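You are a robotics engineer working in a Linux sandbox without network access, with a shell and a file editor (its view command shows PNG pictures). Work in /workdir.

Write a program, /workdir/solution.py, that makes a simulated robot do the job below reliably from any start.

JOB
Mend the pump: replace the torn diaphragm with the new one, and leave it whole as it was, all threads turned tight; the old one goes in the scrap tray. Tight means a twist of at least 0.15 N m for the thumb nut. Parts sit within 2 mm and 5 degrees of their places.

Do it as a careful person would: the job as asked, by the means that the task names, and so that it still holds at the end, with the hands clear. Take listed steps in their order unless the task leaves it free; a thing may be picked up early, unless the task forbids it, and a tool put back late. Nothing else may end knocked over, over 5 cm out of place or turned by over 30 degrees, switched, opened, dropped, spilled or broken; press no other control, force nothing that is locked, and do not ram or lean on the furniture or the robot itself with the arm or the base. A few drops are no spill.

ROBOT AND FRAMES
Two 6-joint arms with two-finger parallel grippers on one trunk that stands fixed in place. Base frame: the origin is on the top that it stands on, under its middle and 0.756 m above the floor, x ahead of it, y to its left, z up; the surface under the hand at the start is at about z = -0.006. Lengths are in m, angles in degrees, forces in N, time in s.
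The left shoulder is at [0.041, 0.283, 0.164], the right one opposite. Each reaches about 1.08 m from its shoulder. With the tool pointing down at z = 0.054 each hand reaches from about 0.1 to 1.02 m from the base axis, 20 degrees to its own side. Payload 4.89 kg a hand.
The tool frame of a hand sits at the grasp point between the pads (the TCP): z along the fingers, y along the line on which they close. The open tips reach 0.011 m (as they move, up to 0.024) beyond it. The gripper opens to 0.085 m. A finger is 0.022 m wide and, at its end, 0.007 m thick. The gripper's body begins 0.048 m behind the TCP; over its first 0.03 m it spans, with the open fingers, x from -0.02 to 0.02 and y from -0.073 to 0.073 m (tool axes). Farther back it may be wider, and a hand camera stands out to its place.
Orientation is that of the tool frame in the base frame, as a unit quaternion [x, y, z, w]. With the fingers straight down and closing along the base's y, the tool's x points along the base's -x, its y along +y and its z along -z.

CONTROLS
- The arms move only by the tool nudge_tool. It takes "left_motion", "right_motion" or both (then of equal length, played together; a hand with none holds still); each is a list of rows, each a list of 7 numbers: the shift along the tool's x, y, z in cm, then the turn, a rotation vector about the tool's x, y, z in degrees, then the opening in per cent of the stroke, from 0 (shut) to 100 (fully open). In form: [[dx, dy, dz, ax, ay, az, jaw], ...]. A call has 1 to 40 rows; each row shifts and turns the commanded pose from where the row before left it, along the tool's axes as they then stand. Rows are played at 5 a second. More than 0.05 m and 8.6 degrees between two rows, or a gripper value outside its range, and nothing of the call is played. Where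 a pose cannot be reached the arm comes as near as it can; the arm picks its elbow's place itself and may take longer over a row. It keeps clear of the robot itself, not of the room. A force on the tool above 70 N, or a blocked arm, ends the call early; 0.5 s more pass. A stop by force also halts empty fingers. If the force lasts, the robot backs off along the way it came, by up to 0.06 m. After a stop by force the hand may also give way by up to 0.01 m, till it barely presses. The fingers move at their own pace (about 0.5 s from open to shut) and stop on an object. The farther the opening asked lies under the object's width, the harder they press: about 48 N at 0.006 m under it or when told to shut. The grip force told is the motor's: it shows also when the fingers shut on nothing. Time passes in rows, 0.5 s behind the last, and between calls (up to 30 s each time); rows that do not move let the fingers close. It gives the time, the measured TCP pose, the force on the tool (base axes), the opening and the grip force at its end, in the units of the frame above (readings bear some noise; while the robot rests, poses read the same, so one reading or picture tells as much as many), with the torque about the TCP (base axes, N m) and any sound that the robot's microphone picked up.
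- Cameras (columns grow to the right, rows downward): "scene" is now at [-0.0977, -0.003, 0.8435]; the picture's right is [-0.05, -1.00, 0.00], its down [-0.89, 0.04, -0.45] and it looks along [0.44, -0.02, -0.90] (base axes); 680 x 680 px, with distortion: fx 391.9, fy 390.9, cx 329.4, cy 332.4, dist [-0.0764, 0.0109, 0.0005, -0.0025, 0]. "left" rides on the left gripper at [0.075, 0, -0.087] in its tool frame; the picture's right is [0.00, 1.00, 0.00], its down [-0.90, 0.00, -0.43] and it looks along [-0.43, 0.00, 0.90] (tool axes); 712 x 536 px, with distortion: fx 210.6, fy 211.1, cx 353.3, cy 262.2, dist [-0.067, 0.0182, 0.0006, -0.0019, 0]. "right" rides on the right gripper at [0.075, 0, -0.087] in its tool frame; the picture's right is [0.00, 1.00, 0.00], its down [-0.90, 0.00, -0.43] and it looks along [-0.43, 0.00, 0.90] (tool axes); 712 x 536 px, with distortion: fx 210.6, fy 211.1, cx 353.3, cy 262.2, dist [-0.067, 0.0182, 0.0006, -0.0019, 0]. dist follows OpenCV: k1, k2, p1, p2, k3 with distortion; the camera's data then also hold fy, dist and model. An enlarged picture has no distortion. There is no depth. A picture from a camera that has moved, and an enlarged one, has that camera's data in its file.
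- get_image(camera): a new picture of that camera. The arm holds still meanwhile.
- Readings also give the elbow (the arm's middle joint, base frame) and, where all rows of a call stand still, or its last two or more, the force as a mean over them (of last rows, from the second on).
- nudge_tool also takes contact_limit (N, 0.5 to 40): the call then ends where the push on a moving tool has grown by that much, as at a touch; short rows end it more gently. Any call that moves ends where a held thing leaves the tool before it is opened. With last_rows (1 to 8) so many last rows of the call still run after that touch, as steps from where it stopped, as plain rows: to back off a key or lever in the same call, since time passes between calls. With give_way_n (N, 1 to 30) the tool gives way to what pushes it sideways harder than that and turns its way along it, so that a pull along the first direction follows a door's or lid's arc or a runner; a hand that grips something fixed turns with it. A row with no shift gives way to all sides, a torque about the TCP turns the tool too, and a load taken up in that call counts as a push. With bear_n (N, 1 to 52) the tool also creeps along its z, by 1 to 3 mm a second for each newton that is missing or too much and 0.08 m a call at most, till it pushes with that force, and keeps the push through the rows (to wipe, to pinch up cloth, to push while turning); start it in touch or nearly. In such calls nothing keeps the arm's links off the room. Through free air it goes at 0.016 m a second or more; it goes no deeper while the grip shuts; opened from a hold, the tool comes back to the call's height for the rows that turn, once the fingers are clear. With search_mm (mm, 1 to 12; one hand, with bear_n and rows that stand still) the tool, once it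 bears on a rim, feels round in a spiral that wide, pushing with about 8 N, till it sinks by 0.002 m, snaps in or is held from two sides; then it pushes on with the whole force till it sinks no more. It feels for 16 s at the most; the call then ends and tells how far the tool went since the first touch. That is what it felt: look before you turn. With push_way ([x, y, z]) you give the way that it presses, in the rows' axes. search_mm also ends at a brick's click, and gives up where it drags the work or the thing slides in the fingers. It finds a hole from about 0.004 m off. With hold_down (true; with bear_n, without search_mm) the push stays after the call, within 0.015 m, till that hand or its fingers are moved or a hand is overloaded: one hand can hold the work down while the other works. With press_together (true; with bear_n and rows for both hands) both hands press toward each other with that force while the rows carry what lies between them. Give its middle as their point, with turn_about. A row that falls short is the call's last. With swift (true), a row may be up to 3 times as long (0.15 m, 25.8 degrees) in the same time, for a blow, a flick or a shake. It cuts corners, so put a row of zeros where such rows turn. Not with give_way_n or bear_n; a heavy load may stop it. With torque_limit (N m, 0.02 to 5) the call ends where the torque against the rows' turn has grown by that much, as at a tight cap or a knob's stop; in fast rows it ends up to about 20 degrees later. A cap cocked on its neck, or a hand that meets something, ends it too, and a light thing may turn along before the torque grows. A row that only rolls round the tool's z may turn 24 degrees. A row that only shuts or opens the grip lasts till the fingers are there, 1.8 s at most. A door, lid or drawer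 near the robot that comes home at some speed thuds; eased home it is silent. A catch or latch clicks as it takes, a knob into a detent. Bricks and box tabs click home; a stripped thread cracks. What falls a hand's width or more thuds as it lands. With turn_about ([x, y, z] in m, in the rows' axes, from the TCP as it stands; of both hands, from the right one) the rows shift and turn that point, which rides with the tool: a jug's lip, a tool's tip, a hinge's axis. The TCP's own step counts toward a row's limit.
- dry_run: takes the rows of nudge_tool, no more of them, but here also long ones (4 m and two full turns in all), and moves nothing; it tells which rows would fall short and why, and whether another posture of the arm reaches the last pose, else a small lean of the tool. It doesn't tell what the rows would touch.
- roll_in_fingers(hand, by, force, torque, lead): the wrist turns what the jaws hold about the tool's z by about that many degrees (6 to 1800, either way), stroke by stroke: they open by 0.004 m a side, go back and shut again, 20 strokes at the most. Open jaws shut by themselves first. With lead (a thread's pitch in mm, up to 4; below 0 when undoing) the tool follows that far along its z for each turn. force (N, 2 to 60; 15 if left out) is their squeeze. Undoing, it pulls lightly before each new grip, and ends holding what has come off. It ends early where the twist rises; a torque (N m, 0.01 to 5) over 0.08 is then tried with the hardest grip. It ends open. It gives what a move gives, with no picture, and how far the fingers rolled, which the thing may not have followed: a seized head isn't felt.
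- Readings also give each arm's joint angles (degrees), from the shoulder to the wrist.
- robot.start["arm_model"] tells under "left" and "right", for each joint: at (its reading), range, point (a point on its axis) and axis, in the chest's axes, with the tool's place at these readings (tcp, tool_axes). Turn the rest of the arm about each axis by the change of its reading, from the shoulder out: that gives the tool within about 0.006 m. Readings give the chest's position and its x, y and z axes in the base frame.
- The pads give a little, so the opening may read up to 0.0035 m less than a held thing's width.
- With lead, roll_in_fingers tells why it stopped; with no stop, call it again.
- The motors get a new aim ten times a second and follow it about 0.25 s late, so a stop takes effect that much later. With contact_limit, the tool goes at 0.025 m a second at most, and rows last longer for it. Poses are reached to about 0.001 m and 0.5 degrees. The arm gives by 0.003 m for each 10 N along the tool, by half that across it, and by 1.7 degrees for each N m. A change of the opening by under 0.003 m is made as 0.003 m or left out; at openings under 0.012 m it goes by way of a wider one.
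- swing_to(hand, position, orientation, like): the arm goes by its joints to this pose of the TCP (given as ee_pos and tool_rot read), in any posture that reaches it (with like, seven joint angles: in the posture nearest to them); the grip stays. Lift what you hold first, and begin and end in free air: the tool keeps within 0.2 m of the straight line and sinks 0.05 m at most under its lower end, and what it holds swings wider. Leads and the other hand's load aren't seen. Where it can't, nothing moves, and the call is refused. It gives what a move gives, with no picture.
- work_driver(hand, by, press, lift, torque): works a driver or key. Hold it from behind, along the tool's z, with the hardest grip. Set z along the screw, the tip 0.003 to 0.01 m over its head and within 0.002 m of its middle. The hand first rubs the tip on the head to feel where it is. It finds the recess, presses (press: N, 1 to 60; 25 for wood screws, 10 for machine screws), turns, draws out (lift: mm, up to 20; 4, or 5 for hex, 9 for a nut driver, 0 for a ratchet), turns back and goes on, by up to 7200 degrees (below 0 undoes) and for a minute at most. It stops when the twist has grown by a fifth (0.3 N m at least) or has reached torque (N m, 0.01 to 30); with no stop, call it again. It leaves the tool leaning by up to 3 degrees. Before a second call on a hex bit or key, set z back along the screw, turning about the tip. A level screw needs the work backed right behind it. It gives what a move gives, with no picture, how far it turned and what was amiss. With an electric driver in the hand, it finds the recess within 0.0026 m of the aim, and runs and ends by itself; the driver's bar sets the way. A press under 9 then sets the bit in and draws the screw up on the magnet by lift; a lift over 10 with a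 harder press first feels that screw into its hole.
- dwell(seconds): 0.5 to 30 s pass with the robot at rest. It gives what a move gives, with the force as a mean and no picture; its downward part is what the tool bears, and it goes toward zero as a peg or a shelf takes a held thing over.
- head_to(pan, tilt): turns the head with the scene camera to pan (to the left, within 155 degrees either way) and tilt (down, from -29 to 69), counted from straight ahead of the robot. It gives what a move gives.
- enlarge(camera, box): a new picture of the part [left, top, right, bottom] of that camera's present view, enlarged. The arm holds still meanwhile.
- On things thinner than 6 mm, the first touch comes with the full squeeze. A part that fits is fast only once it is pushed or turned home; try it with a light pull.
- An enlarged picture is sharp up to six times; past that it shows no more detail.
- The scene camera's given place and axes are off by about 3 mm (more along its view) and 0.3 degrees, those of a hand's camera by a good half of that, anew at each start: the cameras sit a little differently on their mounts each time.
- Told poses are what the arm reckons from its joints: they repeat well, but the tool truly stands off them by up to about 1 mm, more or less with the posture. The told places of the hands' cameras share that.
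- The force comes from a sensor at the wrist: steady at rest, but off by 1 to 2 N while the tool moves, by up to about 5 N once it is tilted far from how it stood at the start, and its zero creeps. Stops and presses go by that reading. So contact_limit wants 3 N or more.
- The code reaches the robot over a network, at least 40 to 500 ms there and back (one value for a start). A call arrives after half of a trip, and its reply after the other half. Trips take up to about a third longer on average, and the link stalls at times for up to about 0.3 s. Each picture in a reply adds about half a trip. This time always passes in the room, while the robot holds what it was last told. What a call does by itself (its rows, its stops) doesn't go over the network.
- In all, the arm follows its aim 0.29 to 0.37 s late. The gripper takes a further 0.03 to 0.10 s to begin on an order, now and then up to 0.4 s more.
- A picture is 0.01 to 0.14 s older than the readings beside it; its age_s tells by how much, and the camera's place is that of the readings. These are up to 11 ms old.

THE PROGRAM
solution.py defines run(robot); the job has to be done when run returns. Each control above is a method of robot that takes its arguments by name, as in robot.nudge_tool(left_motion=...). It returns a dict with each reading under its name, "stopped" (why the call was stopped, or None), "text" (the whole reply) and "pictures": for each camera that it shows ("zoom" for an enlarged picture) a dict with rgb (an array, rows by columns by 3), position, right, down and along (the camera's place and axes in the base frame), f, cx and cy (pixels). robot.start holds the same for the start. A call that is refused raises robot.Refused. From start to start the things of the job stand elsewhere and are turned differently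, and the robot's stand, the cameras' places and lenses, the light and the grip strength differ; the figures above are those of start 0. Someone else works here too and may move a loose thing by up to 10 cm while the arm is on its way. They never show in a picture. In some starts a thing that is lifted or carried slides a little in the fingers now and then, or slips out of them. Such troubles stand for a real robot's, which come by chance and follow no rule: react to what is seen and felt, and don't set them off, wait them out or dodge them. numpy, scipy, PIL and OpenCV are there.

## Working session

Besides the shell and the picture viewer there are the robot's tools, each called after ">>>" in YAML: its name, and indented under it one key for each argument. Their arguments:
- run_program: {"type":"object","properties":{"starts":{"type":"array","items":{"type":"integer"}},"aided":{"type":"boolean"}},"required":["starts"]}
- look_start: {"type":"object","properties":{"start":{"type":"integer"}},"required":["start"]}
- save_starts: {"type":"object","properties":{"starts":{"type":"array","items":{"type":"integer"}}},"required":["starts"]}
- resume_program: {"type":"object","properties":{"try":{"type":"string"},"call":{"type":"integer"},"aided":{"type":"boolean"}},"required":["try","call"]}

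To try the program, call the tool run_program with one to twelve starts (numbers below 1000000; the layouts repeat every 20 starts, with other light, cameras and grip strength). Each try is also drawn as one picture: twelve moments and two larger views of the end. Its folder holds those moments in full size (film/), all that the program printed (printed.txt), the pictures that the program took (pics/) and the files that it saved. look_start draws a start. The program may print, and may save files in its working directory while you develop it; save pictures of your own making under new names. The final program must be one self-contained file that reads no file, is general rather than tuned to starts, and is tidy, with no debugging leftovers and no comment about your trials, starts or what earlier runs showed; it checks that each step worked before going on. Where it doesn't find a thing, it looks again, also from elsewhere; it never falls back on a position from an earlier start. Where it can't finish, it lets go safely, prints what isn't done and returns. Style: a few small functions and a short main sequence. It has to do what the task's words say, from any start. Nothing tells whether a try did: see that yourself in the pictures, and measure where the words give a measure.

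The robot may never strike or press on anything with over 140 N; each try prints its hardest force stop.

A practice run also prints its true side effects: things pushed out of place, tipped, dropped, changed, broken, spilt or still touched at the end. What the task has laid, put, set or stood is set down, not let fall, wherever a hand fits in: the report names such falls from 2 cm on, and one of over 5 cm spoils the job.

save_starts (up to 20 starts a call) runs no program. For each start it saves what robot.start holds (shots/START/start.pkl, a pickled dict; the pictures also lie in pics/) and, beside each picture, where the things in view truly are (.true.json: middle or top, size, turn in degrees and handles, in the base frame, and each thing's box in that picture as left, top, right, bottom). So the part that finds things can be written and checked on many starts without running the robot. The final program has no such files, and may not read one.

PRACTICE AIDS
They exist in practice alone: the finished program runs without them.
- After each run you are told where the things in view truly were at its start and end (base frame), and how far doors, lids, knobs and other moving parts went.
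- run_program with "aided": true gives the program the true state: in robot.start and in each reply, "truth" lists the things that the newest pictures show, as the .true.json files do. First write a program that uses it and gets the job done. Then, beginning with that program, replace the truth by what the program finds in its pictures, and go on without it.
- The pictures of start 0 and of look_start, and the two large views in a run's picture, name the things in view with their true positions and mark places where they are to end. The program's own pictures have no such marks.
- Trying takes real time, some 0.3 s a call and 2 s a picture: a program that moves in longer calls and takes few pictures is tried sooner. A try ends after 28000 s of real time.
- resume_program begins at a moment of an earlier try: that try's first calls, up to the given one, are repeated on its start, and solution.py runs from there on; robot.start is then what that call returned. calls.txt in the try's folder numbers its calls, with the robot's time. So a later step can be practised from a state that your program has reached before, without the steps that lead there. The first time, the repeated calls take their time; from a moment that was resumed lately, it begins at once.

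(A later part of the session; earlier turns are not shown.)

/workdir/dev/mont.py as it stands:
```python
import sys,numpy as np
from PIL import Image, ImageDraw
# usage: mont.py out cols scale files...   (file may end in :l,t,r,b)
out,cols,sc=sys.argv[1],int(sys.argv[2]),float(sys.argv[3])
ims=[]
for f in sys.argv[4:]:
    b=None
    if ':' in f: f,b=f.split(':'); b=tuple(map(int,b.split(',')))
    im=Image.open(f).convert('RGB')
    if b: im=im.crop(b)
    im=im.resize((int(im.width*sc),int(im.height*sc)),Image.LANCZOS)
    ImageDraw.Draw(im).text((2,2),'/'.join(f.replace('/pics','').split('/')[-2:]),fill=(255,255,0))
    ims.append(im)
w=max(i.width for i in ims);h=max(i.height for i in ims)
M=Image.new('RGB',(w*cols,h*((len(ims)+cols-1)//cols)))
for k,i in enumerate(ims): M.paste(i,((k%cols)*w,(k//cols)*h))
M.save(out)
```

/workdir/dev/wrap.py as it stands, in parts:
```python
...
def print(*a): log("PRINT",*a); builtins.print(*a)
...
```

>>> run_program:
  starts: [212,214]
  aided: true

```text
start 212: the program ran to its end; ended at 1196 s after 264 calls; force stops 0; side effects: none; picture: runs/024_start212/film.png
truly, at the start (base frame, m): new diaphragm middle [0.132, 0.143, 0.003], turned 120.0 degrees; valve plate middle [0.189, 0.002, 0.093], turned -92.0 degrees; head cover middle [0.198, 0.001, 0.114], turned -92.0 degrees; thumb nut middle [0.19, 0.04, 0.13], turned -92.0 degrees; thumb nut middle [0.187, -0.036, 0.13], turned -92.0 degrees; scrap top [0.165, -0.215, -0.002], turned -92.0 degrees; leaflet middle [0.436, 0.144, 0.126], turned -82.0 degrees
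truly, at the end (base frame, m): new diaphragm middle [0.189, 0.001, 0.086], turned 148.0 degrees; valve plate middle [0.189, 0.001, 0.093], turned -92.0 degrees; head cover middle [0.198, 0.001, 0.114], turned -92.0 degrees; thumb nut middle [0.19, 0.04, 0.13], turned -18.0 degrees; thumb nut middle [0.187, -0.036, 0.13], turned -14.0 degrees; torn diaphragm middle [0.173, -0.201, 0.007], turned -117.0 degrees; scrap top [0.165, -0.215, -0.002], turned -92.0 degrees; scrap tray middle [0.165, -0.215, 0.006], turned -92.0 degrees; leaflet middle [0.436, 0.144, 0.126], turned -82.0 degrees
The pump is mended and both nuts are tight.

start 214: the program ran to its end; ended at 1126 s after 253 calls; force stops 0; side effects: none; picture: runs/024_start214/film.png
truly, at the start (base frame, m): new diaphragm middle [0.159, -0.105, 0.005], turned 59.0 degrees; valve plate middle [0.18, 0.024, 0.095], turned -89.0 degrees; head cover middle [0.189, 0.024, 0.116], turned -89.0 degrees; thumb nut middle [0.179, 0.062, 0.133], turned -89.0 degrees; thumb nut middle [0.181, -0.014, 0.133], turned -89.0 degrees; scrap top [0.322, -0.126, 0.0], turned -56.0 degrees; leaflet middle [0.386, 0.374, 0.129], turned -105.0 degrees; scrap tray middle [0.322, -0.126, 0.009], turned -56.0 degrees
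truly, at the end (base frame, m): valve plate middle [0.18, 0.024, 0.095], turned -89.0 degrees; head cover middle [0.189, 0.024, 0.116], turned -89.0 degrees; thumb nut middle [0.179, 0.062, 0.133], turned -17.0 degrees; thumb nut middle [0.181, -0.014, 0.133], turned -11.0 degrees; torn diaphragm middle [0.321, -0.126, 0.009], turned -90.0 degrees; scrap top [0.322, -0.126, 0.0], turned -56.0 degrees; scrap tray middle [0.322, -0.126, 0.009], turned -56.0 degrees
The pump is mended and both nuts are tight.
```

```bash
cd /workdir && sed -n 92,160p runs/023_start212/calls.txt | awk '{printf "%s:%s:%s ", $1,$2,substr($4,1,3)}'; echo; awk '$2>480 && $2<760{printf "%s:%d:%s ", $1,$2,substr($4,1,3)}' runs/023_start214/calls.txt; ls runs/023_start214/pics/*zoom.png | xargs -n1 basename | cut -c1-3 | tr '\n' ' '; cat > solution.py <<'E'
import numpy as np
from scipy.spatial.transform import Rotation
def run(robot):
    r=robot.start
    print(r["right_ee_pos"],(Rotation.from_quat(r["right_tool_rot"])*Rotation.from_quat([0,1,0,0]).inv()).as_euler("ZYX",degrees=True).round(),r["stopped"],r["right_ft_force"])
    robot.get_image(camera="right")
E
python3 dev/mont.py /tmp/m.png 6 0.3 $(ls runs/023_start214/pics/*zoom.png | tail -n 36 | head -30)
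```

```text
92:402.3:rol 93:464.3:rol 94:524.0:rol 95:525.2:nud 96:527.0:nud 97:528.6:nud 98:532.3:nud 99:532.4:enl 100:532.6:dry 101:535.5:nud 102:535.6:enl 103:537.2:nud 104:537.3:enl 105:539.2:nud 106:539.3:enl 107:540.9:nud 108:541.0:enl 109:541.2:dry 110:542.6:nud 111:553.7:nud 112:553.7:enl 113:555.0:nud 114:556.7:nud 115:558.9:nud 116:561.0:nud 117:561.1:enl 118:561.3:dry 119:563.9:nud 120:564.0:enl 121:565.6:nud 122:565.7:enl 123:565.9:dry 124:568.0:nud 125:579.1:nud 126:579.3:enl 127:580.6:nud 128:582.9:nud 129:585.2:nud 130:587.8:nud 131:587.9:enl 132:588.1:dry 133:590.6:nud 134:590.7:enl 135:592.4:nud 136:592.4:enl 137:592.7:dry 138:595.7:nud 139:606.7:nud 140:606.8:enl 141:608.1:nud 142:610.6:nud 143:612.9:nud 144:616.3:nud 145:616.4:enl 146:616.6:dry 147:619.1:nud 148:619.2:enl 149:620.9:nud 150:621.0:enl 151:621.2:dry 152:624.6:nud 153:635.4:nud 154:635.4:enl 155:636.8:nud 156:639.7:nud 157:641.7:nud 158:645.1:nud 159:648.7:nud 160:651.0:nud 
87:508:rol 88:509:nud 89:517:nud 90:519:nud 91:523:nud 92:524:nud 93:526:nud 94:528:nud 95:530:nud 96:530:enl 97:530:dry 98:533:nud 99:533:enl 100:535:nud 101:535:enl 102:535:dry 103:536:nud 104:543:nud 105:544:enl 106:545:nud 107:548:nud 108:549:nud 109:551:nud 110:553:nud 111:555:nud 112:555:enl 113:556:dry 114:559:nud 115:559:enl 116:560:nud 117:560:enl 118:561:dry 119:562:nud 120:569:nud 121:569:enl 122:571:nud 123:573:nud 124:575:nud 125:577:nud 126:585:nud 127:587:nud 128:591:nud 129:593:nud 130:594:nud 131:596:nud 132:598:nud 133:599:enl 134:600:nud 135:600:enl 136:603:nud 137:603:enl 138:605:nud 139:605:enl 140:605:dry 141:606:nud 142:614:nud 143:614:enl 144:615:nud 145:618:nud 146:619:nud 147:619:dry 148:621:nud 149:626:nud 150:628:nud 151:632:nud 152:634:nud 153:635:nud 154:637:nud 155:638:nud 156:638:enl 157:640:nud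 158:640:enl 159:641:nud 160:643:nud 161:643:enl 162:645:nud 163:645:enl 164:646:dry 165:647:nud 166:658:nud 167:658:enl 168:660:nud 169:663:nud 170:664:nud 171:667:nud 172:670:nud 173:672:nud 174:675:nud 175:681:nud 176:683:nud 177:684:nud 178:685:nud 179:686:nud 180:689:nud 181:690:nud 182:691:nud 183:693:nud 184:693:enl 185:695:nud 186:698:nud 187:698:enl 188:700:nud 189:700:enl 190:700:dry 191:701:nud 192:712:nud 193:712:enl 194:713:nud 195:716:nud 196:718:nud 197:721:nud 198:729:nud 199:731:nud 200:735:nud 201:736:nud 202:737:nud 203:738:nud 204:740:nud 205:743:nud 206:744:nud 207:745:nud 208:748:nud 209:748:enl 210:750:nud 211:750:enl 212:750:dry 213:751:nud 012 021 023 026 029 032 036 039 042 044 046 049 051 053 056 059 063 065 070 090 093 095 100 118 121 123 128 135 138 140 145 157 160 162 164 168 182 184 187 189 193 211 214 216 221 237 240 244 270 272 276 
```

View /tmp/m.png

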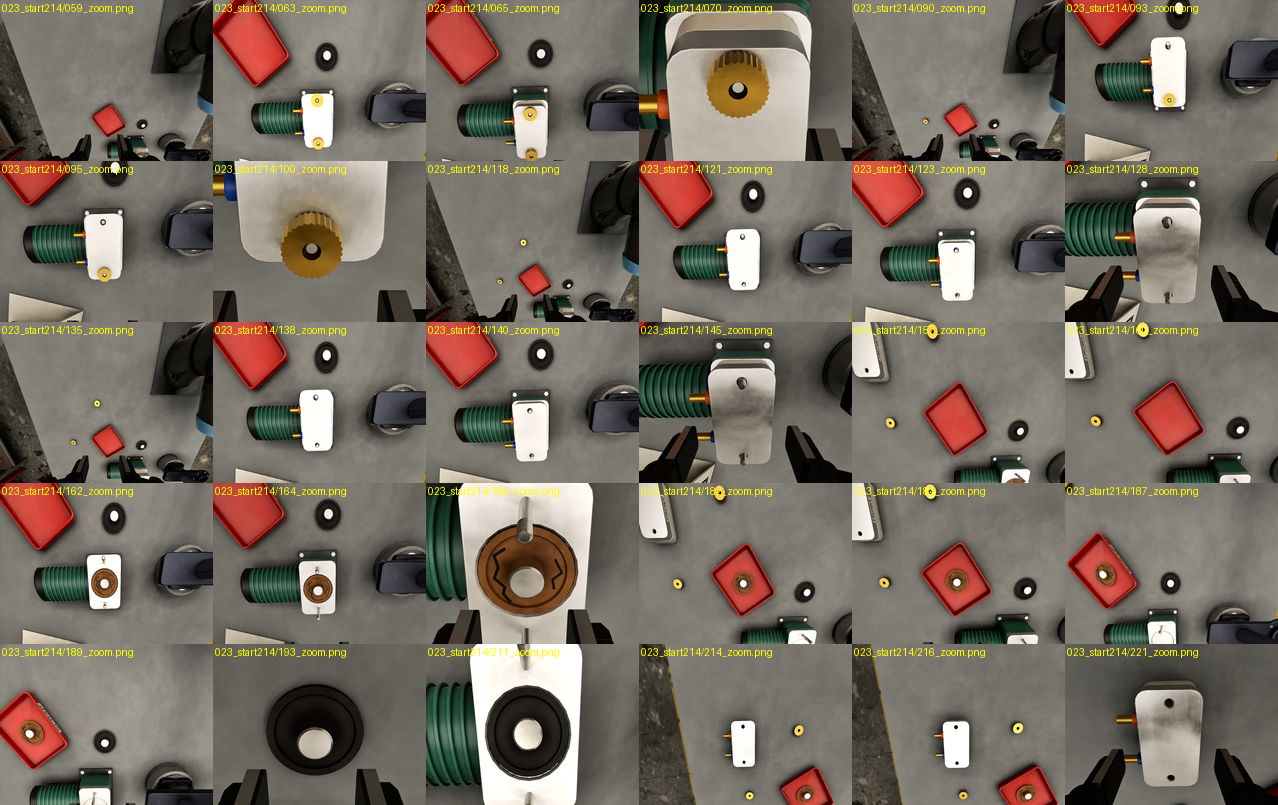

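>>> resume_program:
  try: "023_start212"
  call: 114
  aided: true

```text
start 212: the program ran to its end; ended at 557 s after 1 calls; force stops 0; side effects: none; picture: runs/025_start212/film.png
truly, at the start (base frame, m): new diaphragm middle [0.132, 0.143, 0.003], turned 120.0 degrees; valve plate middle [0.189, 0.002, 0.093], turned -92.0 degrees; head cover middle [0.198, 0.001, 0.114], turned -92.0 degrees; thumb nut middle [0.19, 0.04, 0.13], turned -92.0 degrees; thumb nut middle [0.187, -0.036, 0.13], turned -92.0 degrees; scrap top [0.165, -0.215, -0.002], turned -92.0 degrees; leaflet middle [0.436, 0.144, 0.126], turned -82.0 degrees
truly, at the end (base frame, m): new diaphragm middle [0.132, 0.143, 0.003], turned 120.0 degrees; valve plate middle [0.189, 0.002, 0.093], turned -92.0 degrees; head cover middle [0.198, 0.002, 0.114], turned -92.0 degrees; thumb nut middle [0.358, -0.064, 0.0], turned 79.0 degrees; thumb nut middle [0.319, -0.149, 0.0], turned -90.0 degrees; scrap top [0.165, -0.215, -0.002], turned -92.0 degrees; leaflet middle [0.436, 0.144, 0.126], turned -81.0 degrees; scrap tray middle [0.165, -0.215, 0.006], turned -92.0 degrees
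[0.3577, -0.063, 0.0472] [105.   0.  -0.] stopped in row 5 (right hand): the force on the tool changed by as much as was asked; the commanded pose now lies on the row's line, as far along as the tool got [0.0, 0.1, -1.0]
```

>>> resume_program:
  try: "023_start212"
  call: 142
  aided: true

```text
start 212: the program ran to its end; ended at 611 s after 1 calls; force stops 0; side effects: none; picture: runs/026_start212/film.png
truly, at the start (base frame, m): new diaphragm middle [0.132, 0.143, 0.003], turned 120.0 degrees; valve plate middle [0.189, 0.002, 0.093], turned -92.0 degrees; head cover middle [0.198, 0.001, 0.114], turned -92.0 degrees; thumb nut middle [0.19, 0.04, 0.13], turned -92.0 degrees; thumb nut middle [0.187, -0.036, 0.13], turned -92.0 degrees; scrap top [0.165, -0.215, -0.002], turned -92.0 degrees; leaflet middle [0.436, 0.144, 0.126], turned -82.0 degrees
truly, at the end (base frame, m): new diaphragm middle [0.132, 0.143, 0.003], turned 120.0 degrees; valve plate middle [0.189, 0.002, 0.093], turned -92.0 degrees; head cover middle [0.198, 0.002, 0.114], turned -92.0 degrees; thumb nut middle [0.358, -0.064, 0.0], turned 79.0 degrees; thumb nut middle [0.319, -0.149, 0.0], turned -90.0 degrees; scrap top [0.165, -0.215, -0.002], turned -92.0 degrees; leaflet middle [0.438, 0.145, 0.126], turned -81.0 degrees; scrap tray middle [0.165, -0.215, 0.006], turned -92.0 degrees
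[0.3582, -0.0631, 0.0296] [165.  -0.  -0.] stopped in row 10 (right hand): the force on the tool changed by as much as was asked; the commanded pose now lies on the row's line, as far along as the tool got [-0.7, 0.1, -1.1]
```

```bash
cd /workdir && cp dev/core.py solution.py && cmp dev/core.py dev/core_v4.py && sed -n 1,420p dev/core.py
```

```text
"""Mend the vacuum pump: nuts off, head off, swap the diaphragm, head on, nuts tight.

The right arm does the work and finds everything with its hand camera. The head (cover and
valve plate) is handled in one grip, which keeps the two loose valves shut in between them.
Lengths are in m and angles in degrees; a part's position is the middle of its underside.
"""
from contextlib import suppress
from dataclasses import dataclass, field, replace
from itertools import permutations, product
from typing import Callable, NamedTuple

import cv2
import numpy as np
from numpy.linalg import norm
from scipy.optimize import least_squares
from scipy.spatial.transform import Rotation

UP = np.array([0.0, 0.0, 1.0])
DOWN = Rotation.from_quat([0, 1, 0, 0])

STROKE = 0.085          # widest opening of the gripper
TIP = 0.024             # shut finger tips beyond the TCP
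CAMERA_OUT = 0.075      # hand camera beside the tool's axis
PLAY = 0.016            # room between a part and the open fingers, both sides together

STUD_SPACING = 0.076
PORT_SPACING = 0.042    # the head's two brass hose ports ...
PORT_OUT = 0.039        # ... and how far their middles stand from its long axis
NUT_HEIGHT = 0.013
DIAPHRAGM_HEIGHT = 0.0175
PITCH_MM = 1.0
TORQUE = 0.3            # N m

# Heights above the table.
DIAPHRAGM_SEAT, HEAD_SEAT, NUT_SEAT = 0.083, 0.088, 0.130
TRAY_FLOOR = 0.004
CARRY = 0.155           # a carried part clears the studs
LOOKOUT = 0.32          # the hand clears the leaflet

LOOKOUTS = [(0.25, 0.0), (0.2, 0.2), (0.27, -0.2), (0.08, -0.15), (0.08, 0.12),
            (0.45, 0.15), (0.47, -0.08), (0.42, -0.35)]
# To turn a fallen part over: the hand's lean as it takes it, its yaw and lean as it sets it down.
NUT_TURN, DISC_TURN = (40, 110, -40), (-45, -70, 75)
TRIES = 12


class Mishap(Exception):
    """A step went wrong in a way that another try may put right."""


class OutOfReach(Mishap):
    """The arm fell short of a pose."""


class Unfinished(Exception):
    """The job cannot go on."""


def at(point, z):
    return np.array([point[0], point[1], z])


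def apart(a, b):
    return norm(np.subtract(a[:2], b[:2]))


def heading(yaw):
    return np.array([np.cos(np.radians(yaw)), np.sin(np.radians(yaw)), 0.0])


def bearing(vector):
    return np.degrees(np.arctan2(vector[1], vector[0]))


def attitude(yaw, lean=0.0):
    """Fingers down, leaning about their closing line, the camera opposite heading(yaw)."""
    return Rotation.from_euler("ZY", [yaw, lean], degrees=True) * DOWN


# ---------------------------------------------------------------------------- moving

class Arm:
    """Moves one hand to poses in the base frame and watches what it holds."""

    def __init__(self, robot, side):
        self.robot, self.side = robot, side
        self.foot = np.array(robot.start["arm_model"][side]["point"][0])
        self.opening, self.held = STROKE, None
        self.read(robot.start)
        self.resync()

    def read(self, reply):
        self.reply = reply
        self.pos = np.array(reply[f"{self.side}_ee_pos"])
        self.rot = Rotation.from_quat(reply[f"{self.side}_tool_rot"])
        self.force = np.array(reply[f"{self.side}_ft_force"])
        self.gap = reply[f"{self.side}_finger_gap"]

    def resync(self):
        """Take the measured pose for the commanded one, with the yaw as the wrist is wound."""
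        self.aim, self.aim_rot = self.pos, self.rot
        joints = self.reply[f"{self.side}_joint angles"]
        wound = (joints[0] - joints[6]) * (1 if self.side == "right" else -1)
        yaw, self.lean, _ = (self.rot * DOWN.inv()).as_euler("ZYX", degrees=True)
        self.yaw = yaw + 360 * round((wound - yaw) / 360)

    def rows(self, poses, step, turn):
        """Rows along straight lines through poses, each of them (x, y, z, yaw, lean)."""
        last, rot, rows = np.array([*self.aim, self.yaw, self.lean]), self.aim_rot, []
        for pose in np.array(poses):
            change = pose - last
            count = int(max(norm(change[:3]) / step, norm(change[3:]) / turn)) + 1
            for between in np.linspace(last, pose, count + 1)[1:]:
                turned = attitude(*between[3:])
                rows.append([*rot.inv().apply(change[:3]) * 100 / count,
                             *(rot.inv() * turned).as_rotvec(degrees=True)])
                rot = turned
            last = pose
        return rows

    def motion(self, rows):
        jaw = 100 * self.opening / STROKE
        return {f"{self.side}_motion": [[*map(float, row), jaw] for row in rows]}

    def reaches(self, *poses):
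        reply = self.robot.dry_run(**self.motion(self.rows(poses, 0.3, 45)))
        return "fall short" not in reply["text"]

    def play(self, rows, rest=0, **options):
        """Play rows and then rest for some more; True if all of them ran."""
        rows = rows + [[0] * 6] * rest
        for first in range(0, len(rows), 40):
            self.read(self.robot.nudge_tool(**self.motion(rows[first:first + 40]), **options))
            if self.held and self.gap < self.held.width - 0.005:
                self.resync()
                part, self.held = self.held, None
                part.pos = at(self.pos, part.pos[2])
                raise Mishap(f"the {part.name} has slipped out of the fingers")
            if "out of reach" in self.reply["text"]:
                self.resync()
                raise OutOfReach("a pose is out of reach")
            if self.reply["stopped"]:
                return False
        return True

    def feel(self, pos, yaw=None, lean=None, step=None, rest=0, **options):
        """Go straight to a pose; False if something stops the hand on the way."""
        yaw = self.yaw if yaw is None else yaw
        lean = self.lean if lean is None else lean
        step = step or (0.012 if self.held else 0.04)
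        if not self.play(self.rows([(*pos, yaw, lean)], step, 7), rest, **options):
            self.resync()
            return False
        self.aim, self.aim_rot, self.yaw, self.lean = np.array(pos), attitude(yaw, lean), yaw, lean
        if rest:  # at rest in free air, the reading shows how far the command has drifted
            drift = (self.rot * self.aim_rot.inv()).as_rotvec()
            self.aim = self.aim + 0.4 * (self.pos - self.aim)
            self.aim_rot = Rotation.from_rotvec(0.4 * drift) * self.aim_rot
        return True

    def move(self, *pose, **options):
        if not self.feel(*pose, **options):
            raise Mishap("the hand met something on its way")

    def travel(self, pos, *turn, rest=0):
        """Go to a pose by rising first and sinking last, slowly and ready to stop at a touch."""
        care = {}
        if pos[2] > self.aim[2] + 0.003:
            self.move(at(self.aim, pos[2]))
        elif pos[2] < self.aim[2] - 0.003:
            self.move(at(pos, self.aim[2]), *turn)
            care = {"step": 0.008, "contact_limit": 8}
        self.move(pos, *turn, rest=rest, **care)

    def sink(self, depth, force, step=0.003):
        """Go down until the push has grown by force; False if nothing is met."""
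        return not self.feel(self.aim - depth * UP, step=step, contact_limit=force)

    def bear(self, rows, force, **options):
        self.play(rows, bear_n=force, **options)
        self.resync()

    def roll(self, degrees, **options):
        """Turn a nut stroke by stroke; gives the reason if that ended early."""
        self.read(self.robot.roll_in_fingers(hand=self.side, by=degrees, force=30,
                                             lead=float(np.copysign(PITCH_MM, degrees)), **options))
        self.resync()
        return self.reply["stopped"] or ""

    def jaws(self, opening):
        self.opening = opening
        self.play([], rest=2)

    def grip(self, part):
        self.jaws(part.width - 0.009)
        if not -0.004 < self.gap - part.width < 0.0015:
            self.jaws(part.width + PLAY)
            raise Mishap(f"the fingers did not close on the {part.name}")
        self.held = part

    def release(self):
        part, self.held = self.held, None
        self.jaws(part.width + PLAY)


# ---------------------------------------------------------------------------- seeing

class Sight(NamedTuple):
    point: np.ndarray
    yaw: float
    length: float
    width: float
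    fill: float  # the share of it that has the colour


class View:
    """A hand camera picture of the square of a given half width round a point."""

    SIZE = 600
    HUES = {"brass": (50, 17, 0.35), "orange": (17, 13, 0.5), "blue": (228, 22, 0.55),
            "brown": (27, 13, 0.35), "red": (357, 14, 0.35)}  # hue, spread, least saturation

    def __init__(self, picture, mount, centre, half):
        self.picture, self.centre, self.half = picture, centre, half
        self.scale = 2 * half / self.SIZE
        self.origin, self.axes = self.placed(mount)
        rgb = cv2.GaussianBlur(np.float32(picture["rgb"]), (0, 0), 1.0)
        greys = rgb[(rgb.min(axis=2) > 0.7 * rgb.max(axis=2)) & (rgb.min(axis=2) > 50)]
        grey = np.median(greys, axis=0) if len(greys) > 2000 else np.float32([128] * 3)
        self.white = 255 / grey.max()
        self.rgb = np.minimum(rgb / grey, self.white)

    def placed(self, mount):
        """The camera's place and axes, given how it is shifted and turned on its mount."""
        axes = np.column_stack([self.picture[key] for key in ("right", "down", "along")])
        return (self.picture["position"] + axes @ mount[:3],
                axes @ Rotation.from_rotvec(mount[3:]).as_matrix())

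    def point(self, cell, level):
        return at(self.centre[:2] - self.half + self.scale * np.asarray(cell), level)

    def cell(self, point):
        cell = (point[:2] - self.centre[:2] + self.half) / self.scale
        return tuple(int(c) for c in np.clip(cell, 0, self.SIZE - 1))

    def plan(self, level):
        """Hue, saturation and brightness against neutral grey, laid out on a level plane."""
        lens = np.array([[self.picture["f"], 0, self.picture["cx"]],
                         [0, self.picture["f"], self.picture["cy"]], [0, 0, 1]])
        grid = np.column_stack([[self.scale, 0, 0], [0, self.scale, 0],
                                self.point((0, 0), level) - self.origin])
        return cv2.split(cv2.cvtColor(cv2.warpPerspective(
            self.rgb, lens @ self.axes.T @ grid, (self.SIZE, self.SIZE),
            flags=cv2.INTER_LINEAR | cv2.WARP_INVERSE_MAP), cv2.COLOR_RGB2HSV))

    def mask(self, colour, level):
        hue, saturation, value = self.plan(level)
        if colour == "black":
            return np.uint8(value < 0.42)
        middle, spread, least = self.HUES[colour]
        least *= np.interp(value / self.white, (0.65, 1), (1, 0.4))  # glare bleaches colours
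        return np.uint8((abs((hue - middle + 180) % 360 - 180) < spread)
                        & (saturation > least) & (saturation * value > 0.07))

    def blobs(self, colour, level):
        """A colour's patches on a level plane."""
        mask = cv2.morphologyEx(self.mask(colour, level), cv2.MORPH_OPEN, np.ones((3, 3)))
        mask = cv2.morphologyEx(mask, cv2.MORPH_CLOSE, np.ones((7, 7)))
        found = []
        for outline in cv2.findContours(mask, cv2.RETR_EXTERNAL, cv2.CHAIN_APPROX_SIMPLE)[0]:
            hull = cv2.convexHull(outline)
            moments = cv2.moments(hull)
            if moments["m00"] > (0.004 / self.scale) ** 2:
                _, (a, b), angle = cv2.minAreaRect(hull)
                cell = moments["m10"] / moments["m00"], moments["m01"] / moments["m00"]
                fill = cv2.mean(mask, cv2.fillPoly(np.zeros_like(mask), [hull], 1))[0]
                found.append(Sight(self.point(cell, level), angle + 90 * (a < b),
                                   max(a, b) * self.scale, min(a, b) * self.scale, fill))
        return found

    def share(self, mask, near, far):
        """For each cell, how much of a ring round it the mask covers."""
        reach = int(far / self.scale)
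        out = np.hypot(*np.mgrid[-reach:reach + 1, -reach:reach + 1]) * self.scale
        ring = (near <= out) & (out < far)
        return cv2.filter2D(mask, cv2.CV_32F, ring / ring.sum(), borderType=cv2.BORDER_CONSTANT)

    def room(self, level, ignore=None):
        """For each cell, the distance to the nearest thing that is not bare table."""
        _, saturation, value = self.plan(level)
        shade = cv2.GaussianBlur(np.log(value + 0.1), (0, 0), 0.0015 / self.scale)
        slope = np.hypot(*np.gradient(shade, self.scale))
        bare = cv2.medianBlur(np.uint8((slope < 35) & (saturation < 0.3) & (value > 0.42)), 3)
        if ignore:
            cv2.circle(bare, self.cell(ignore.pos), int((ignore.radius + 0.009) / self.scale), 1, -1)
        return cv2.distanceTransform(np.pad(bare[1:-1, 1:-1], 1), cv2.DIST_L2, 5).T * self.scale


def nuts_in(view, level):
    return [blob for blob in view.blobs("brass", level)
            if 0.018 < blob.length < 0.033 and 0.011 < blob.width < 0.027]


def shows_top(view, nut):
    """True if a nut seen from close by shows its plain top, not the collar underneath."""
    brass = view.plan(nut.point[2])[2] * view.mask("brass", nut.point[2])
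    bright = np.uint8(brass > 0.7 * np.median(brass[brass > 0]))
    return view.share(bright, 0.004, 0.01).max() > 0.93


def torn_diaphragms_in(view, level, colour="brown"):
    return [blob for blob in view.blobs(colour, level)
            if 0.045 < blob.length < 0.06 and blob.width > 0.036 and blob.fill > 0.6]


def new_diaphragms_in(view, level):
    """With its boss up, the black disc is known by its round edge even beside other dark things."""
    mask, radii = view.mask("black", level), np.arange(0.022, 0.03, 0.0005)
    rings = np.array([view.share(mask, radius, radius + 0.003) for radius in radii])
    edge = (rings[:-6] - rings[6:]) * (view.share(mask, 0, 0.014) < 0.8)
    best, row, column = np.unravel_index(edge.argmax(), edge.shape)
    if edge.max() > 0.45:
        return [Sight(view.point((column, row), level), 0, *[2 * radii[best + 6]] * 2, 0.85)]
    return [disc for disc in torn_diaphragms_in(view, level, "black") if disc.fill > 0.95]


def trays_in(view, level):
    return [blob for blob in view.blobs("red", level)
            if 0.12 < blob.length < 0.15 and 0.1 < blob.width < 0.13]


def heads_in(view, level):
    """Heads, known by their ports: the inlet has a blue collar, the outlet an orange one."""
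    ports = [blob for blob in view.blobs("brass", level) if 0.009 < blob.length < 0.019]
    collars = view.blobs("blue", level), view.blobs("orange", level)
    found = []
    for inlet, outlet in permutations(ports, 2):
        back = np.cross(inlet.point - outlet.point, UP) / PORT_SPACING
        marked = any(apart(collar.point, port.point - 0.009 * back) < 0.005
                     for port, seen in zip((inlet, outlet), collars) for collar in seen)
        if marked and abs(norm(back) - 1) < 0.12:
            middle = (inlet.point + outlet.point) / 2 - PORT_OUT * back
            found.append(inlet._replace(point=middle, yaw=bearing(back)))
    return found


def meeting(origin_a, point_a, origin_b, point_b):
    """Where two lines of sight come nearest, and by how much they miss each other."""
    ray_a, ray_b = point_a - origin_a, point_b - origin_b
    s, t = np.linalg.lstsq(np.column_stack([ray_a, -ray_b]), origin_b - origin_a, rcond=None)[0]
    a, b = origin_a + s * ray_a, origin_b + t * ray_b
    return (a + b) / 2, norm(a - b)


class Camera:
    """The right hand's camera."""

    def __init__(self, robot, arm):
        self.robot, self.arm, self.mount = robot, arm, np.zeros(6)
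        self.lens = robot.start["pictures"]["right"]
        self.place = arm.rot.inv().apply(self.lens["position"] - arm.pos)
        self.axes = arm.rot.inv().apply([self.lens[key] for key in ("right", "down", "along")])

    def view(self, centre, half):
        corners = centre + half * np.array([[1, 1, 0], [1, -1, 0], [-1, 1, 0], [-1, -1, 0]])
        rays = (self.arm.rot.inv().apply(corners - self.arm.pos) - self.place) @ self.axes.T
        pixels = self.lens["f"] * rays[:, :2] / rays[:, 2:] + (self.lens["cx"], self.lens["cy"])
        pixels = np.clip(pixels, 0, self.lens["rgb"].shape[1::-1])
        box = [int(edge) for edge in (*pixels.min(axis=0), *pixels.max(axis=0))]
        picture = self.robot.enlarge(camera="right", box=box)["pictures"]["zoom"]
        return View(picture, self.mount, centre, half)

    def calibrate(self, sightings):
        """Fit the mount so that all (view, point) sightings of one point agree; gives that point."""
        def misfit(guess):
            errors = [guess[:3] / 0.002, guess[3:6] / 0.003]
            for view, point in sightings:
                origin, axes = view.placed(guess[:6])
                ray = axes @ view.axes.T @ (point - view.origin)
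                seen = origin + ray * (point[2] - origin[2]) / ray[2]
                errors.append((seen[:2] - guess[6:]) / 0.0002)
            return np.concatenate(errors)

        first = sightings[0][1]
        fit = least_squares(misfit, [*self.mount, *first[:2]], x_scale=0.001).x
        self.mount = fit[:6]
        return at(fit[6:], first[2])


# ---------------------------------------------------------------------------- handling

@dataclass(eq=False)
class Part:
    name: str
    detect: Callable
    level: float            # height of what the detector sees, above the underside
    radius: float
    width: float = 0.0      # between the fingers
    hold: float = 0.0       # height of the TCP above the underside when it is gripped
    seat: np.ndarray = None
    pos: np.ndarray = None
    sight: Sight = None
    upturned: bool = False
    in_hand: np.ndarray = None  # its position in the tool's frame while it is held ...
    stance: tuple = (90, 0)     # ... and a yaw and lean of the hand to set it down with
    tried: list = field(default_factory=list)  # grasps that came to nothing


class Bench:
    """Finds, picks up and sets down the parts round the pump."""

    def __init__(self, robot):
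        self.arm, self.idle_arm = Arm(robot, "right"), Arm(robot, "left")
        self.camera = Camera(robot, self.arm)
        self.nuts = [Part("thumb nut", nuts_in, 0.0075, 0.011, 0.022, 0.0265) for _ in range(2)]
        self.head = Part("head", heads_in, 0.032, 0.056, 0.054, 0.027)
        self.old = Part("torn diaphragm", torn_diaphragms_in, 0.003, 0.026, 0.018, 0.0305)
        self.new = Part("new diaphragm", new_diaphragms_in, 0.003, 0.026, 0.018, 0.0305)
        self.tray = Part("scrap tray", trays_in, 0.024, 0.085)
        self.table, self.pump_yaw = 0.0, 0.0
```

```bash
cd /workdir && sed -n 420,830p dev/core.py
```

```text
        self.table, self.pump_yaw = 0.0, 0.0

    def look(self, centre, half=0.17, aside=CAMERA_OUT, yaw=90, height=LOOKOUT):
        """A view from above; the camera is plumb over the centre unless told otherwise."""
        self.arm.travel(at(centre + aside * heading(yaw), self.table + height), yaw, 0, rest=2)
        return self.camera.view(centre, half)

    def spotted(self, part, view, near, within):
        sights = [sight for sight in part.detect(view, near[2] + part.level)
                  if apart(sight.point, near) < within]
        if not sights:
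            raise Mishap(f"the {part.name} is not where it was expected")
        return min(sights, key=lambda sight: apart(sight.point, near))

    def matches(self, part, view, other):
        """(position, sight) of each such part that two views agree on, on the table or pump."""
        twins = [nut for nut in self.nuts if part in self.nuts and nut is not part]
        for floor in [self.table] + ([] if part.seat is None else [part.seat[2]]):
            for a, b in product(*(part.detect(one, floor + part.level) for one in (view, other))):
                point, miss = meeting(view.origin, a.point, other.origin, b.point)
                pos = point - part.level * UP
                if (miss < 0.003 and -0.025 < pos[2] - floor < 0.05
                        and (floor == self.table or apart(pos, self.head.seat) < 0.065)
                        and all(apart(pos, twin.pos) > 0.012 for twin in twins)):
                    yield (pos if pos[2] > floor + 0.025 else at(pos, floor)), a

    def locate(self, part, place):
        """Look for a part from over a place and from beside it; gives the first view if found."""
        centre = at(place, self.table)
        with suppress(OutOfReach):
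            view = self.look(centre)
            for aside in (0, 2 * CAMERA_OUT):
                found = list(self.matches(part, view, self.look(centre, aside=aside)))
                if found:
                    part.pos, part.sight = min(found, key=lambda one: apart(one[0], place))
                    return view
                if not part.detect(view, self.table + part.level):
                    break
        return None

    def find(self, part):
        """Look for a part where it was last, then all over the table; gives a view of it."""
        for place in ([] if part.pos is None else [part.pos]) + LOOKOUTS:
            view = self.locate(part, place)
            if view:
                return view if apart(part.pos, place) < 0.03 else self.locate(part, part.pos) or view
        raise Unfinished(f"the {part.name} was not found")

    def hindrance(self, part, room, view, pose):
        """How far the hand, taken as a set of balls, would cut into the pump or other things."""
        side = (part.width + PLAY) / 2
        balls = [(0, 0, -0.2, 0.05, 0.2), (0, 0, -0.11, 0.043, 0.3),  # place, radius, weight
                 (0.08, 0, -0.1, 0.04, 0.3)]
        for sign in (1, -1):
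            balls += [(0, sign * (side + 0.002), 0.012, 0.012, 3),
                      (0, sign * (side + 0.02), -0.04, 0.022, 0.2),
                      (0, sign * 0.05, -0.08, 0.024, 0.2)]
        boxes = [((0, 0, 0), (0.034, 0.055, 0.145)),        # middle and half size of the body,
                 ((0.09, 0, 0), (0.06, 0.038, 0.08)),       # the motor
                 ((0.04, 0, 0), (0.008, 0.026, 0.125))]     # and the ports
        to_pump, cost = Rotation.from_euler("z", -self.pump_yaw, degrees=True), 0.0
        for *offset, radius, weight in balls:
            ball = pose[:3] + attitude(*pose[3:]).apply(offset)
            local = to_pump.apply(ball - at(self.head.seat, self.table))
            clear = min(norm(np.maximum(abs(local - middle) - half, 0)) for middle, half in boxes)
            cost += 15 * max(radius - clear, 0) + weight * max(radius - room[view.cell(ball)], 0)
        failed = sum(apart(pose, old) < 0.01 and abs(pose[3] - old[3]) < 20 for old in part.tried)
        return cost + 0.1 * failed + abs(pose[3] - 90) * 1e-5 + abs(pose[4]) * 1.5e-3

    def grasp(self, part, yaw, lean):
        """The pose that takes a part by the finger tips, clear of what it lies on."""
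        along = attitude(yaw, lean).apply(UP)
        tips = part.pos + at(0.01 * along, part.hold - TIP + 0.011 * norm(along[:2]))
        return np.array([*tips - TIP * along, yaw, lean])

    def ways_to_take(self, part):
        """(yaw, lean, yaw, lean) of the hand to take a part as it lies, and to set it down."""
        if apart(part.pos, part.seat) < 0.008 and not part.upturned:
            return [(self.pump_yaw + 90, 0, 90, 0)]
        narrow = part.sight.width < 0.85 * part.sight.length
        yaws = np.arange(-90, 211, 15)
        if narrow or part is self.head:
            yaws = part.sight.yaw % 180 + np.array([-90, 90])
        if part in self.nuts and narrow and part.stance == NUT_TURN[1:]:  # go on the same way
            return [(yaws[1], *NUT_TURN)]
        if part in self.nuts and (narrow or part.upturned):
            return [(yaw, *NUT_TURN) for yaw in yaws]
        if part is self.new and part.upturned:
            return [(yaw, *DISC_TURN) for yaw in yaws]
        return [(yaw, lean, 110, lean) for yaw in yaws for lean in (0, -20, 20, -35, 35)]

    def approach(self, part, view):
        """Bring the open fingers near a part, from the side where they have most room."""
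        arm, room = self.arm, view.room(self.table, ignore=part)
        ways = [(self.grasp(part, *way[:2]), way[2:]) for way in self.ways_to_take(part)]
        for pose, stance in sorted(ways, key=lambda way: self.hindrance(part, room, view, way[0])):
            near = pose[:3] - attitude(*pose[3:]).apply(0.05 * UP)
            if arm.reaches((*at(near, arm.aim[2]), *pose[3:]), pose):
                part.tried, part.stance = [*part.tried, pose], stance
                arm.opening = part.width + PLAY
                arm.travel(near, *pose[3:], rest=2)
                return
        raise Unfinished(f"the {part.name} is out of reach")

    def pinpoint(self, part, view):
        """Correct a part's position with a look from close by."""
        close = self.camera.view(part.pos + part.level * UP, part.radius + 0.02)
        sight = self.spotted(part, close, part.pos, 0.015)
        point, miss = meeting(view.origin, part.sight.point, close.origin, sight.point)
        if miss > 0.002:
            raise Mishap(f"the {part.name} has moved")
        part.pos, part.sight = point - part.level * UP, sight
        if part in self.nuts and apart(point, part.seat) > 0.008 and not shows_top(close, sight):
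            part.upturned = True
            raise Mishap("the thumb nut is not the right way up")
        if part.pos[2] < self.table + 0.003:
            part.pos = at(self.spotted(part, close, at(point, self.table), 0.01).point, self.table)
        elif norm(part.pos - part.seat) < 0.003 and apart(part.pos, part.seat) < 0.0015:
            part.pos = part.seat

    def pick(self, part):
        """Find a part and close the fingers on it."""
        arm = self.arm
        arm.opening = part.width + PLAY
        view = self.find(part)
        if part in (self.old, self.new):  # with its boss down it is taken by the rim
            part.upturned = part.sight.fill > 0.93
            part.level, part.width = (0.016, 0.052) if part.upturned else (0.003, 0.018)
        self.approach(part, view)
        yaw, lean = arm.yaw, arm.lean
        if not lean:
            self.pinpoint(part, view)
        if part is self.head:
            yaw += (part.sight.yaw - yaw) % 180 - 90
        pos = self.grasp(part, yaw, lean)[:3]
        back = attitude(yaw, lean).apply(-0.04 * UP)
        arm.move(pos + back, yaw, contact_limit=8)
        arm.move(pos, step=0.005, rest=2, contact_limit=8)
        part.in_hand = arm.rot.inv().apply(part.pos - arm.pos) * (1, 0, 1)
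        arm.grip(part)
        part.tried, part.upturned = [], False
        if lean:
            arm.move(pos + back, contact_limit=20)

    def pose_for(self, part, pos, yaw, lean):
        """The pose of the hand that brings the held part to a position."""
        return (*pos - attitude(yaw, lean).apply(part.in_hand), yaw, lean)

    def carry(self, part, pos, yaw, lean=0, rest=0):
        """Take the held part over everything to a position."""
        pose = self.pose_for(part, pos, yaw, lean)
        over = at(pose, pose[2] + max(self.table + CARRY - pos[2], 0))
        self.arm.travel(over, yaw, lean)
        self.arm.move(pose[:3], rest=rest)

    def free_spot(self, part, yaw, lean):
        """A roomy place near the pump, on the working arm's side, to set a part down."""
        pump = self.head.seat
        view = self.look(at(pump + (0.16, -0.24, 0), self.table), 0.3, aside=0)
        room = view.room(self.table) - part.radius
        spots = [(view.point(cell, self.table), min(room[tuple(cell)], 0.075))
                 for cell in np.argwhere(room[::15, ::15] > 0.03) * 15]
        handy = pump + (0.1, -0.1, 0)
        for spot, _ in sorted(spots, key=lambda one: apart(one[0], handy) - 6 * one[1]):
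            pose = self.grasp(replace(part, pos=spot), yaw, lean)
            if (spot[1] < pump[1] - 0.08 and apart(spot, self.arm.foot) > 0.29
                    and self.arm.reaches((*pose[:3] + CARRY * UP, yaw, lean), pose)):
                return spot
        raise Unfinished(f"there is no room for the {part.name}")

    def lay(self, part, spot, yaw, lean):
        """Set the held part down at a spot."""
        arm = self.arm
        self.carry(part, spot + 0.06 * UP, yaw, lean)
        if not arm.sink(0.11, 8 if part is self.head else 4, step=0.004):
            raise Mishap(f"nothing bears the {part.name}")
        early = arm.pos[2] - self.pose_for(part, spot, yaw, lean)[2]
        if early > 0.011 + part.radius * abs(np.radians(lean)):
            part.in_hand[2] += early  # in case it has only slid down in the fingers
            raise Mishap(f"something is in the way of the {part.name}")
        part.pos = spot
        arm.release()
        arm.move(arm.aim + 0.05 * UP)

    def touch(self, point):
        """The height of the surface at a point, felt with the shut fingers."""
        arm = self.arm
        arm.opening = 0.0
        arm.travel(point + (TIP + 0.015) * UP, self.pump_yaw + 90, 0, rest=2)
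        if not arm.sink(0.03, 4, step=0.002):
            raise Mishap("nothing was felt where the pump should be")
        height = arm.pos[2] - TIP
        arm.move(arm.aim + 0.025 * UP)
        return height

    def confirm_top(self, part, height):
        """Feel that a fitted part stands no higher than it should."""
        top = part.seat + height * UP
        if abs(self.touch(top) - top[2]) > 0.0012:
            raise Mishap(f"the {part.name} is not down on its seat")

    def clear_hand(self):
        """Set down whatever the hand holds, and raise it."""
        arm, part = self.arm, self.arm.held
        if part:
            stance, part.stance = part.stance, (90, 0)  # a second try is made upright
            self.lay(part, self.free_spot(part, *stance), *stance)
        arm.move(at(arm.aim, self.table + LOOKOUT))


# ---------------------------------------------------------------------------- the steps

def park_left_arm(bench):
    """Swing the idle arm out to its side, which turns its shoulder away from the work."""
    arm = bench.idle_arm
    for yaw in (20, 55, 90, 125):
        arm.travel(at(arm.foot + 0.55 * heading(yaw), 0.42), yaw, 0)


def sight_pump(bench):
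    """Rough places of the two nuts, the nearer to the working arm first."""
    nut = bench.nuts[0]
    for place in LOOKOUTS:
        centre = at(place, bench.table + NUT_SEAT + nut.level)
        view = bench.look(centre, 0.16)
        for a, b in permutations(nuts_in(view, centre[2]), 2):
            scale = apart(a.point, b.point) / STUD_SPACING
            if abs(scale - 1) < 0.07 and a.point[1] < b.point[1]:
                return [view.origin + (sight.point - view.origin) / scale - nut.level * UP
                        for sight in (a, b)]
    raise Unfinished("the pump was not found")


def survey(bench):
    """Feel the pump's height, calibrate the camera on a nut and measure where the parts sit."""
    nut = bench.nuts[0]
    first, second = sight_pump(bench)
    top = bench.touch(first + NUT_HEIGHT * UP)
    bench.table = top - NUT_HEIGHT - NUT_SEAT
    first[2] = second[2] = bench.table + NUT_SEAT
    bench.arm.opening = nut.width + PLAY

    def sighting(pos, aside, yaw, height):
        view = bench.look(pos + nut.level * UP, 0.031, aside, yaw, height)
        return view, bench.spotted(nut, view, pos, 0.012).point

    low, high = NUT_SEAT + nut.hold + 0.05, NUT_SEAT + LOOKOUT
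    stations = [(0, 90, low), (CAMERA_OUT, 90, low), (CAMERA_OUT, -90, low),
                (CAMERA_OUT, -90, high), (CAMERA_OUT, 90, high)]
    first = at(bench.camera.calibrate([sighting(first, *station) for station in stations]), first[2])
    second = at(sighting(second, CAMERA_OUT, 90, low)[1], first[2])
    if abs(apart(first, second) - STUD_SPACING) > 0.0015:
        raise Unfinished("the pump could not be measured")
    bench.pump_yaw = bearing(np.cross(second - first, UP))
    middle = (first + second) / 2
    seats = [first, second, at(middle, bench.table + HEAD_SEAT), at(middle, bench.table + DIAPHRAGM_SEAT)]
    for part, seat in zip([*bench.nuts, bench.head, bench.old], seats):
        part.seat = part.pos = seat
    bench.new.seat = bench.old.seat
    bench.find(bench.new)
    bench.find(bench.tray)


def unscrew(bench, nut):
    """Turn the gripped nut until it comes off its stud in the fingers."""
    arm = bench.arm
    arm.held = None
    for _ in range(6):
        if "come off" in arm.roll(-1800):
            nut.in_hand = nut.hold * UP
            arm.held = nut
            return
    arm.jaws(nut.width + PLAY)
    raise Mishap("the thumb nut does not come off")


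def take(bench, part):
    """Get a part upright into the hand, unscrewing it if it is a nut on its stud."""
    bench.pick(part)
    if bench.arm.lean:
        raise Mishap(f"the {part.name} had to be taken aslant")
    if part in bench.nuts and apart(part.pos, part.seat) < 0.003:
        unscrew(bench, part)


def put_aside(bench, part):
    spot = bench.free_spot(part, bench.pump_yaw + 90, 0)
    take(bench, part)
    bench.lay(part, spot, bench.pump_yaw + 90, 0)


def scrap(bench, old):
    """Lay the torn diaphragm in the tray, and see that it lies there."""
    arm, tray = bench.arm, bench.tray
    bench.find(tray)
    take(bench, old)
    outward = heading(bearing(tray.pos - arm.foot))
    for shift, yaw, lean in [(0, 90, 0), (0.015, 90, 0), (0.015, bearing(outward), 12),
                             (0.015, bearing(outward), 25)]:
        spot = at(tray.pos + shift * outward, bench.table + TRAY_FLOOR)
        if arm.reaches(bench.pose_for(old, at(spot, bench.table + CARRY), yaw, lean),
                       bench.pose_for(old, spot - 0.01 * UP, yaw, lean)):
            break
    else:
        raise Unfinished("the scrap tray is out of reach")
    bench.lay(old, spot, yaw, lean)
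    view = bench.find(tray)
    bench.spotted(old, view, at(tray.pos, spot[2]), 0.035)


def fit_diaphragm(bench, new):
    """Press the new diaphragm into the recess, and feel and see that it lies home."""
    arm = bench.arm
    take(bench, new)
    bench.carry(new, new.seat + 0.02 * UP, bench.pump_yaw + 90, rest=2)
    arm.sink(0.03, 5)
    arm.bear([], 15, rest=3, search_mm=3)
    new.pos = new.seat
    arm.release()
    arm.move(arm.aim + 0.03 * UP)
    bench.confirm_top(new, DIAPHRAGM_HEIGHT)
    bench.spotted(new, bench.look(new.seat, 0.045, height=0.2), new.seat, 0.0015)


def fit_head(bench, head):
    """Lower the head over the studs the way round that it came off, and feel that it is down."""
    arm = bench.arm
    take(bench, head)
    side = np.sign(np.sin(np.radians(arm.yaw - head.sight.yaw)))
    bench.carry(head, at(head.seat, bench.table + CARRY), bench.pump_yaw + 90 * side, rest=2)
    home = head.seat[2] + head.in_hand[2]
    for _ in range(4):
        arm.sink(arm.aim[2] - home + 0.009, 10, step=0.004)
        if arm.pos[2] < home + 0.015:
            break
        arm.bear([], 12, rest=3, search_mm=4)
    else:
        raise Mishap("the head does not go over the studs")
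    head.pos = head.seat
    arm.release()
    arm.move(arm.aim + 0.06 * UP)
    bench.confirm_top(head, NUT_SEAT - HEAD_SEAT)


def start_thread(bench, nut):
    """Set a nut on its stud and turn it, without letting go, until a light pull finds it fast."""
    arm = bench.arm
    bench.carry(nut, at(nut.seat, bench.table + CARRY), 190, rest=2)
    arm.sink(0.025, 4, step=0.002)
    arm.bear([], 8, rest=3, search_mm=3)
    arm.bear([[0, 0, 0, 0, 0, 8]] * 32, 5, turn_about=[float(v) for v in nut.in_hand])
    if arm.feel(arm.aim + 0.009 * UP, step=0.0006, contact_limit=11):
        raise Mishap("the thumb nut has not caught its thread")
    nut.pos = nut.seat
    arm.release()


def fit_nut(bench, nut):
    """Start a nut, run it down and tighten it, with the finger tips clear of the cover."""
    arm = bench.arm
    take(bench, nut)
    start_thread(bench, nut)
    for _ in range(6):
        arm.move(nut.seat + (nut.hold + 0.003) * UP, 150, 0, rest=2)
        if "torque asked" in arm.roll(1440, torque=TORQUE):
            break
    else:
        raise Mishap("the thumb nut does not get tight")
    arm.move(arm.aim + 0.03 * UP)
    bench.confirm_top(nut, NUT_HEIGHT)


def persist(bench, step, *parts):
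    """Do a step; after a mishap, begin it again with an empty hand."""
    for _ in range(TRIES):
        try:
            bench.clear_hand()
            return step(bench, *parts)
        except Mishap as mishap:
            print(f"Trying again: {mishap}.")
    raise Unfinished(f"{TRIES} tries failed")


def run(robot):
    bench = Bench(robot)
    first, second = bench.nuts
    steps = [
        ("move the left arm aside", park_left_arm),
        ("find the pump, the new diaphragm and the tray", survey),
        ("take the first nut off", put_aside, first),
        ("take the second nut off", put_aside, second),
        ("lift the head off", put_aside, bench.head),
        ("scrap the torn diaphragm", scrap, bench.old),
        ("fit the new diaphragm", fit_diaphragm, bench.new),
        ("put the head back", fit_head, bench.head),
        ("fit and tighten the second nut", fit_nut, second),
        ("fit and tighten the first nut", fit_nut, first),
    ]
    try:
        while steps:
            persist(bench, *steps[0][1:])
            steps.pop(0)
        print("The pump is mended and both nuts are tight.")
    except (Unfinished, robot.Refused) as trouble:
        print(f"Stopped: {trouble}. Not done: {'; '.join(step[0] for step in steps)}.")
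    with suppress(Unfinished, robot.Refused):
        persist(bench, Bench.clear_hand)
```

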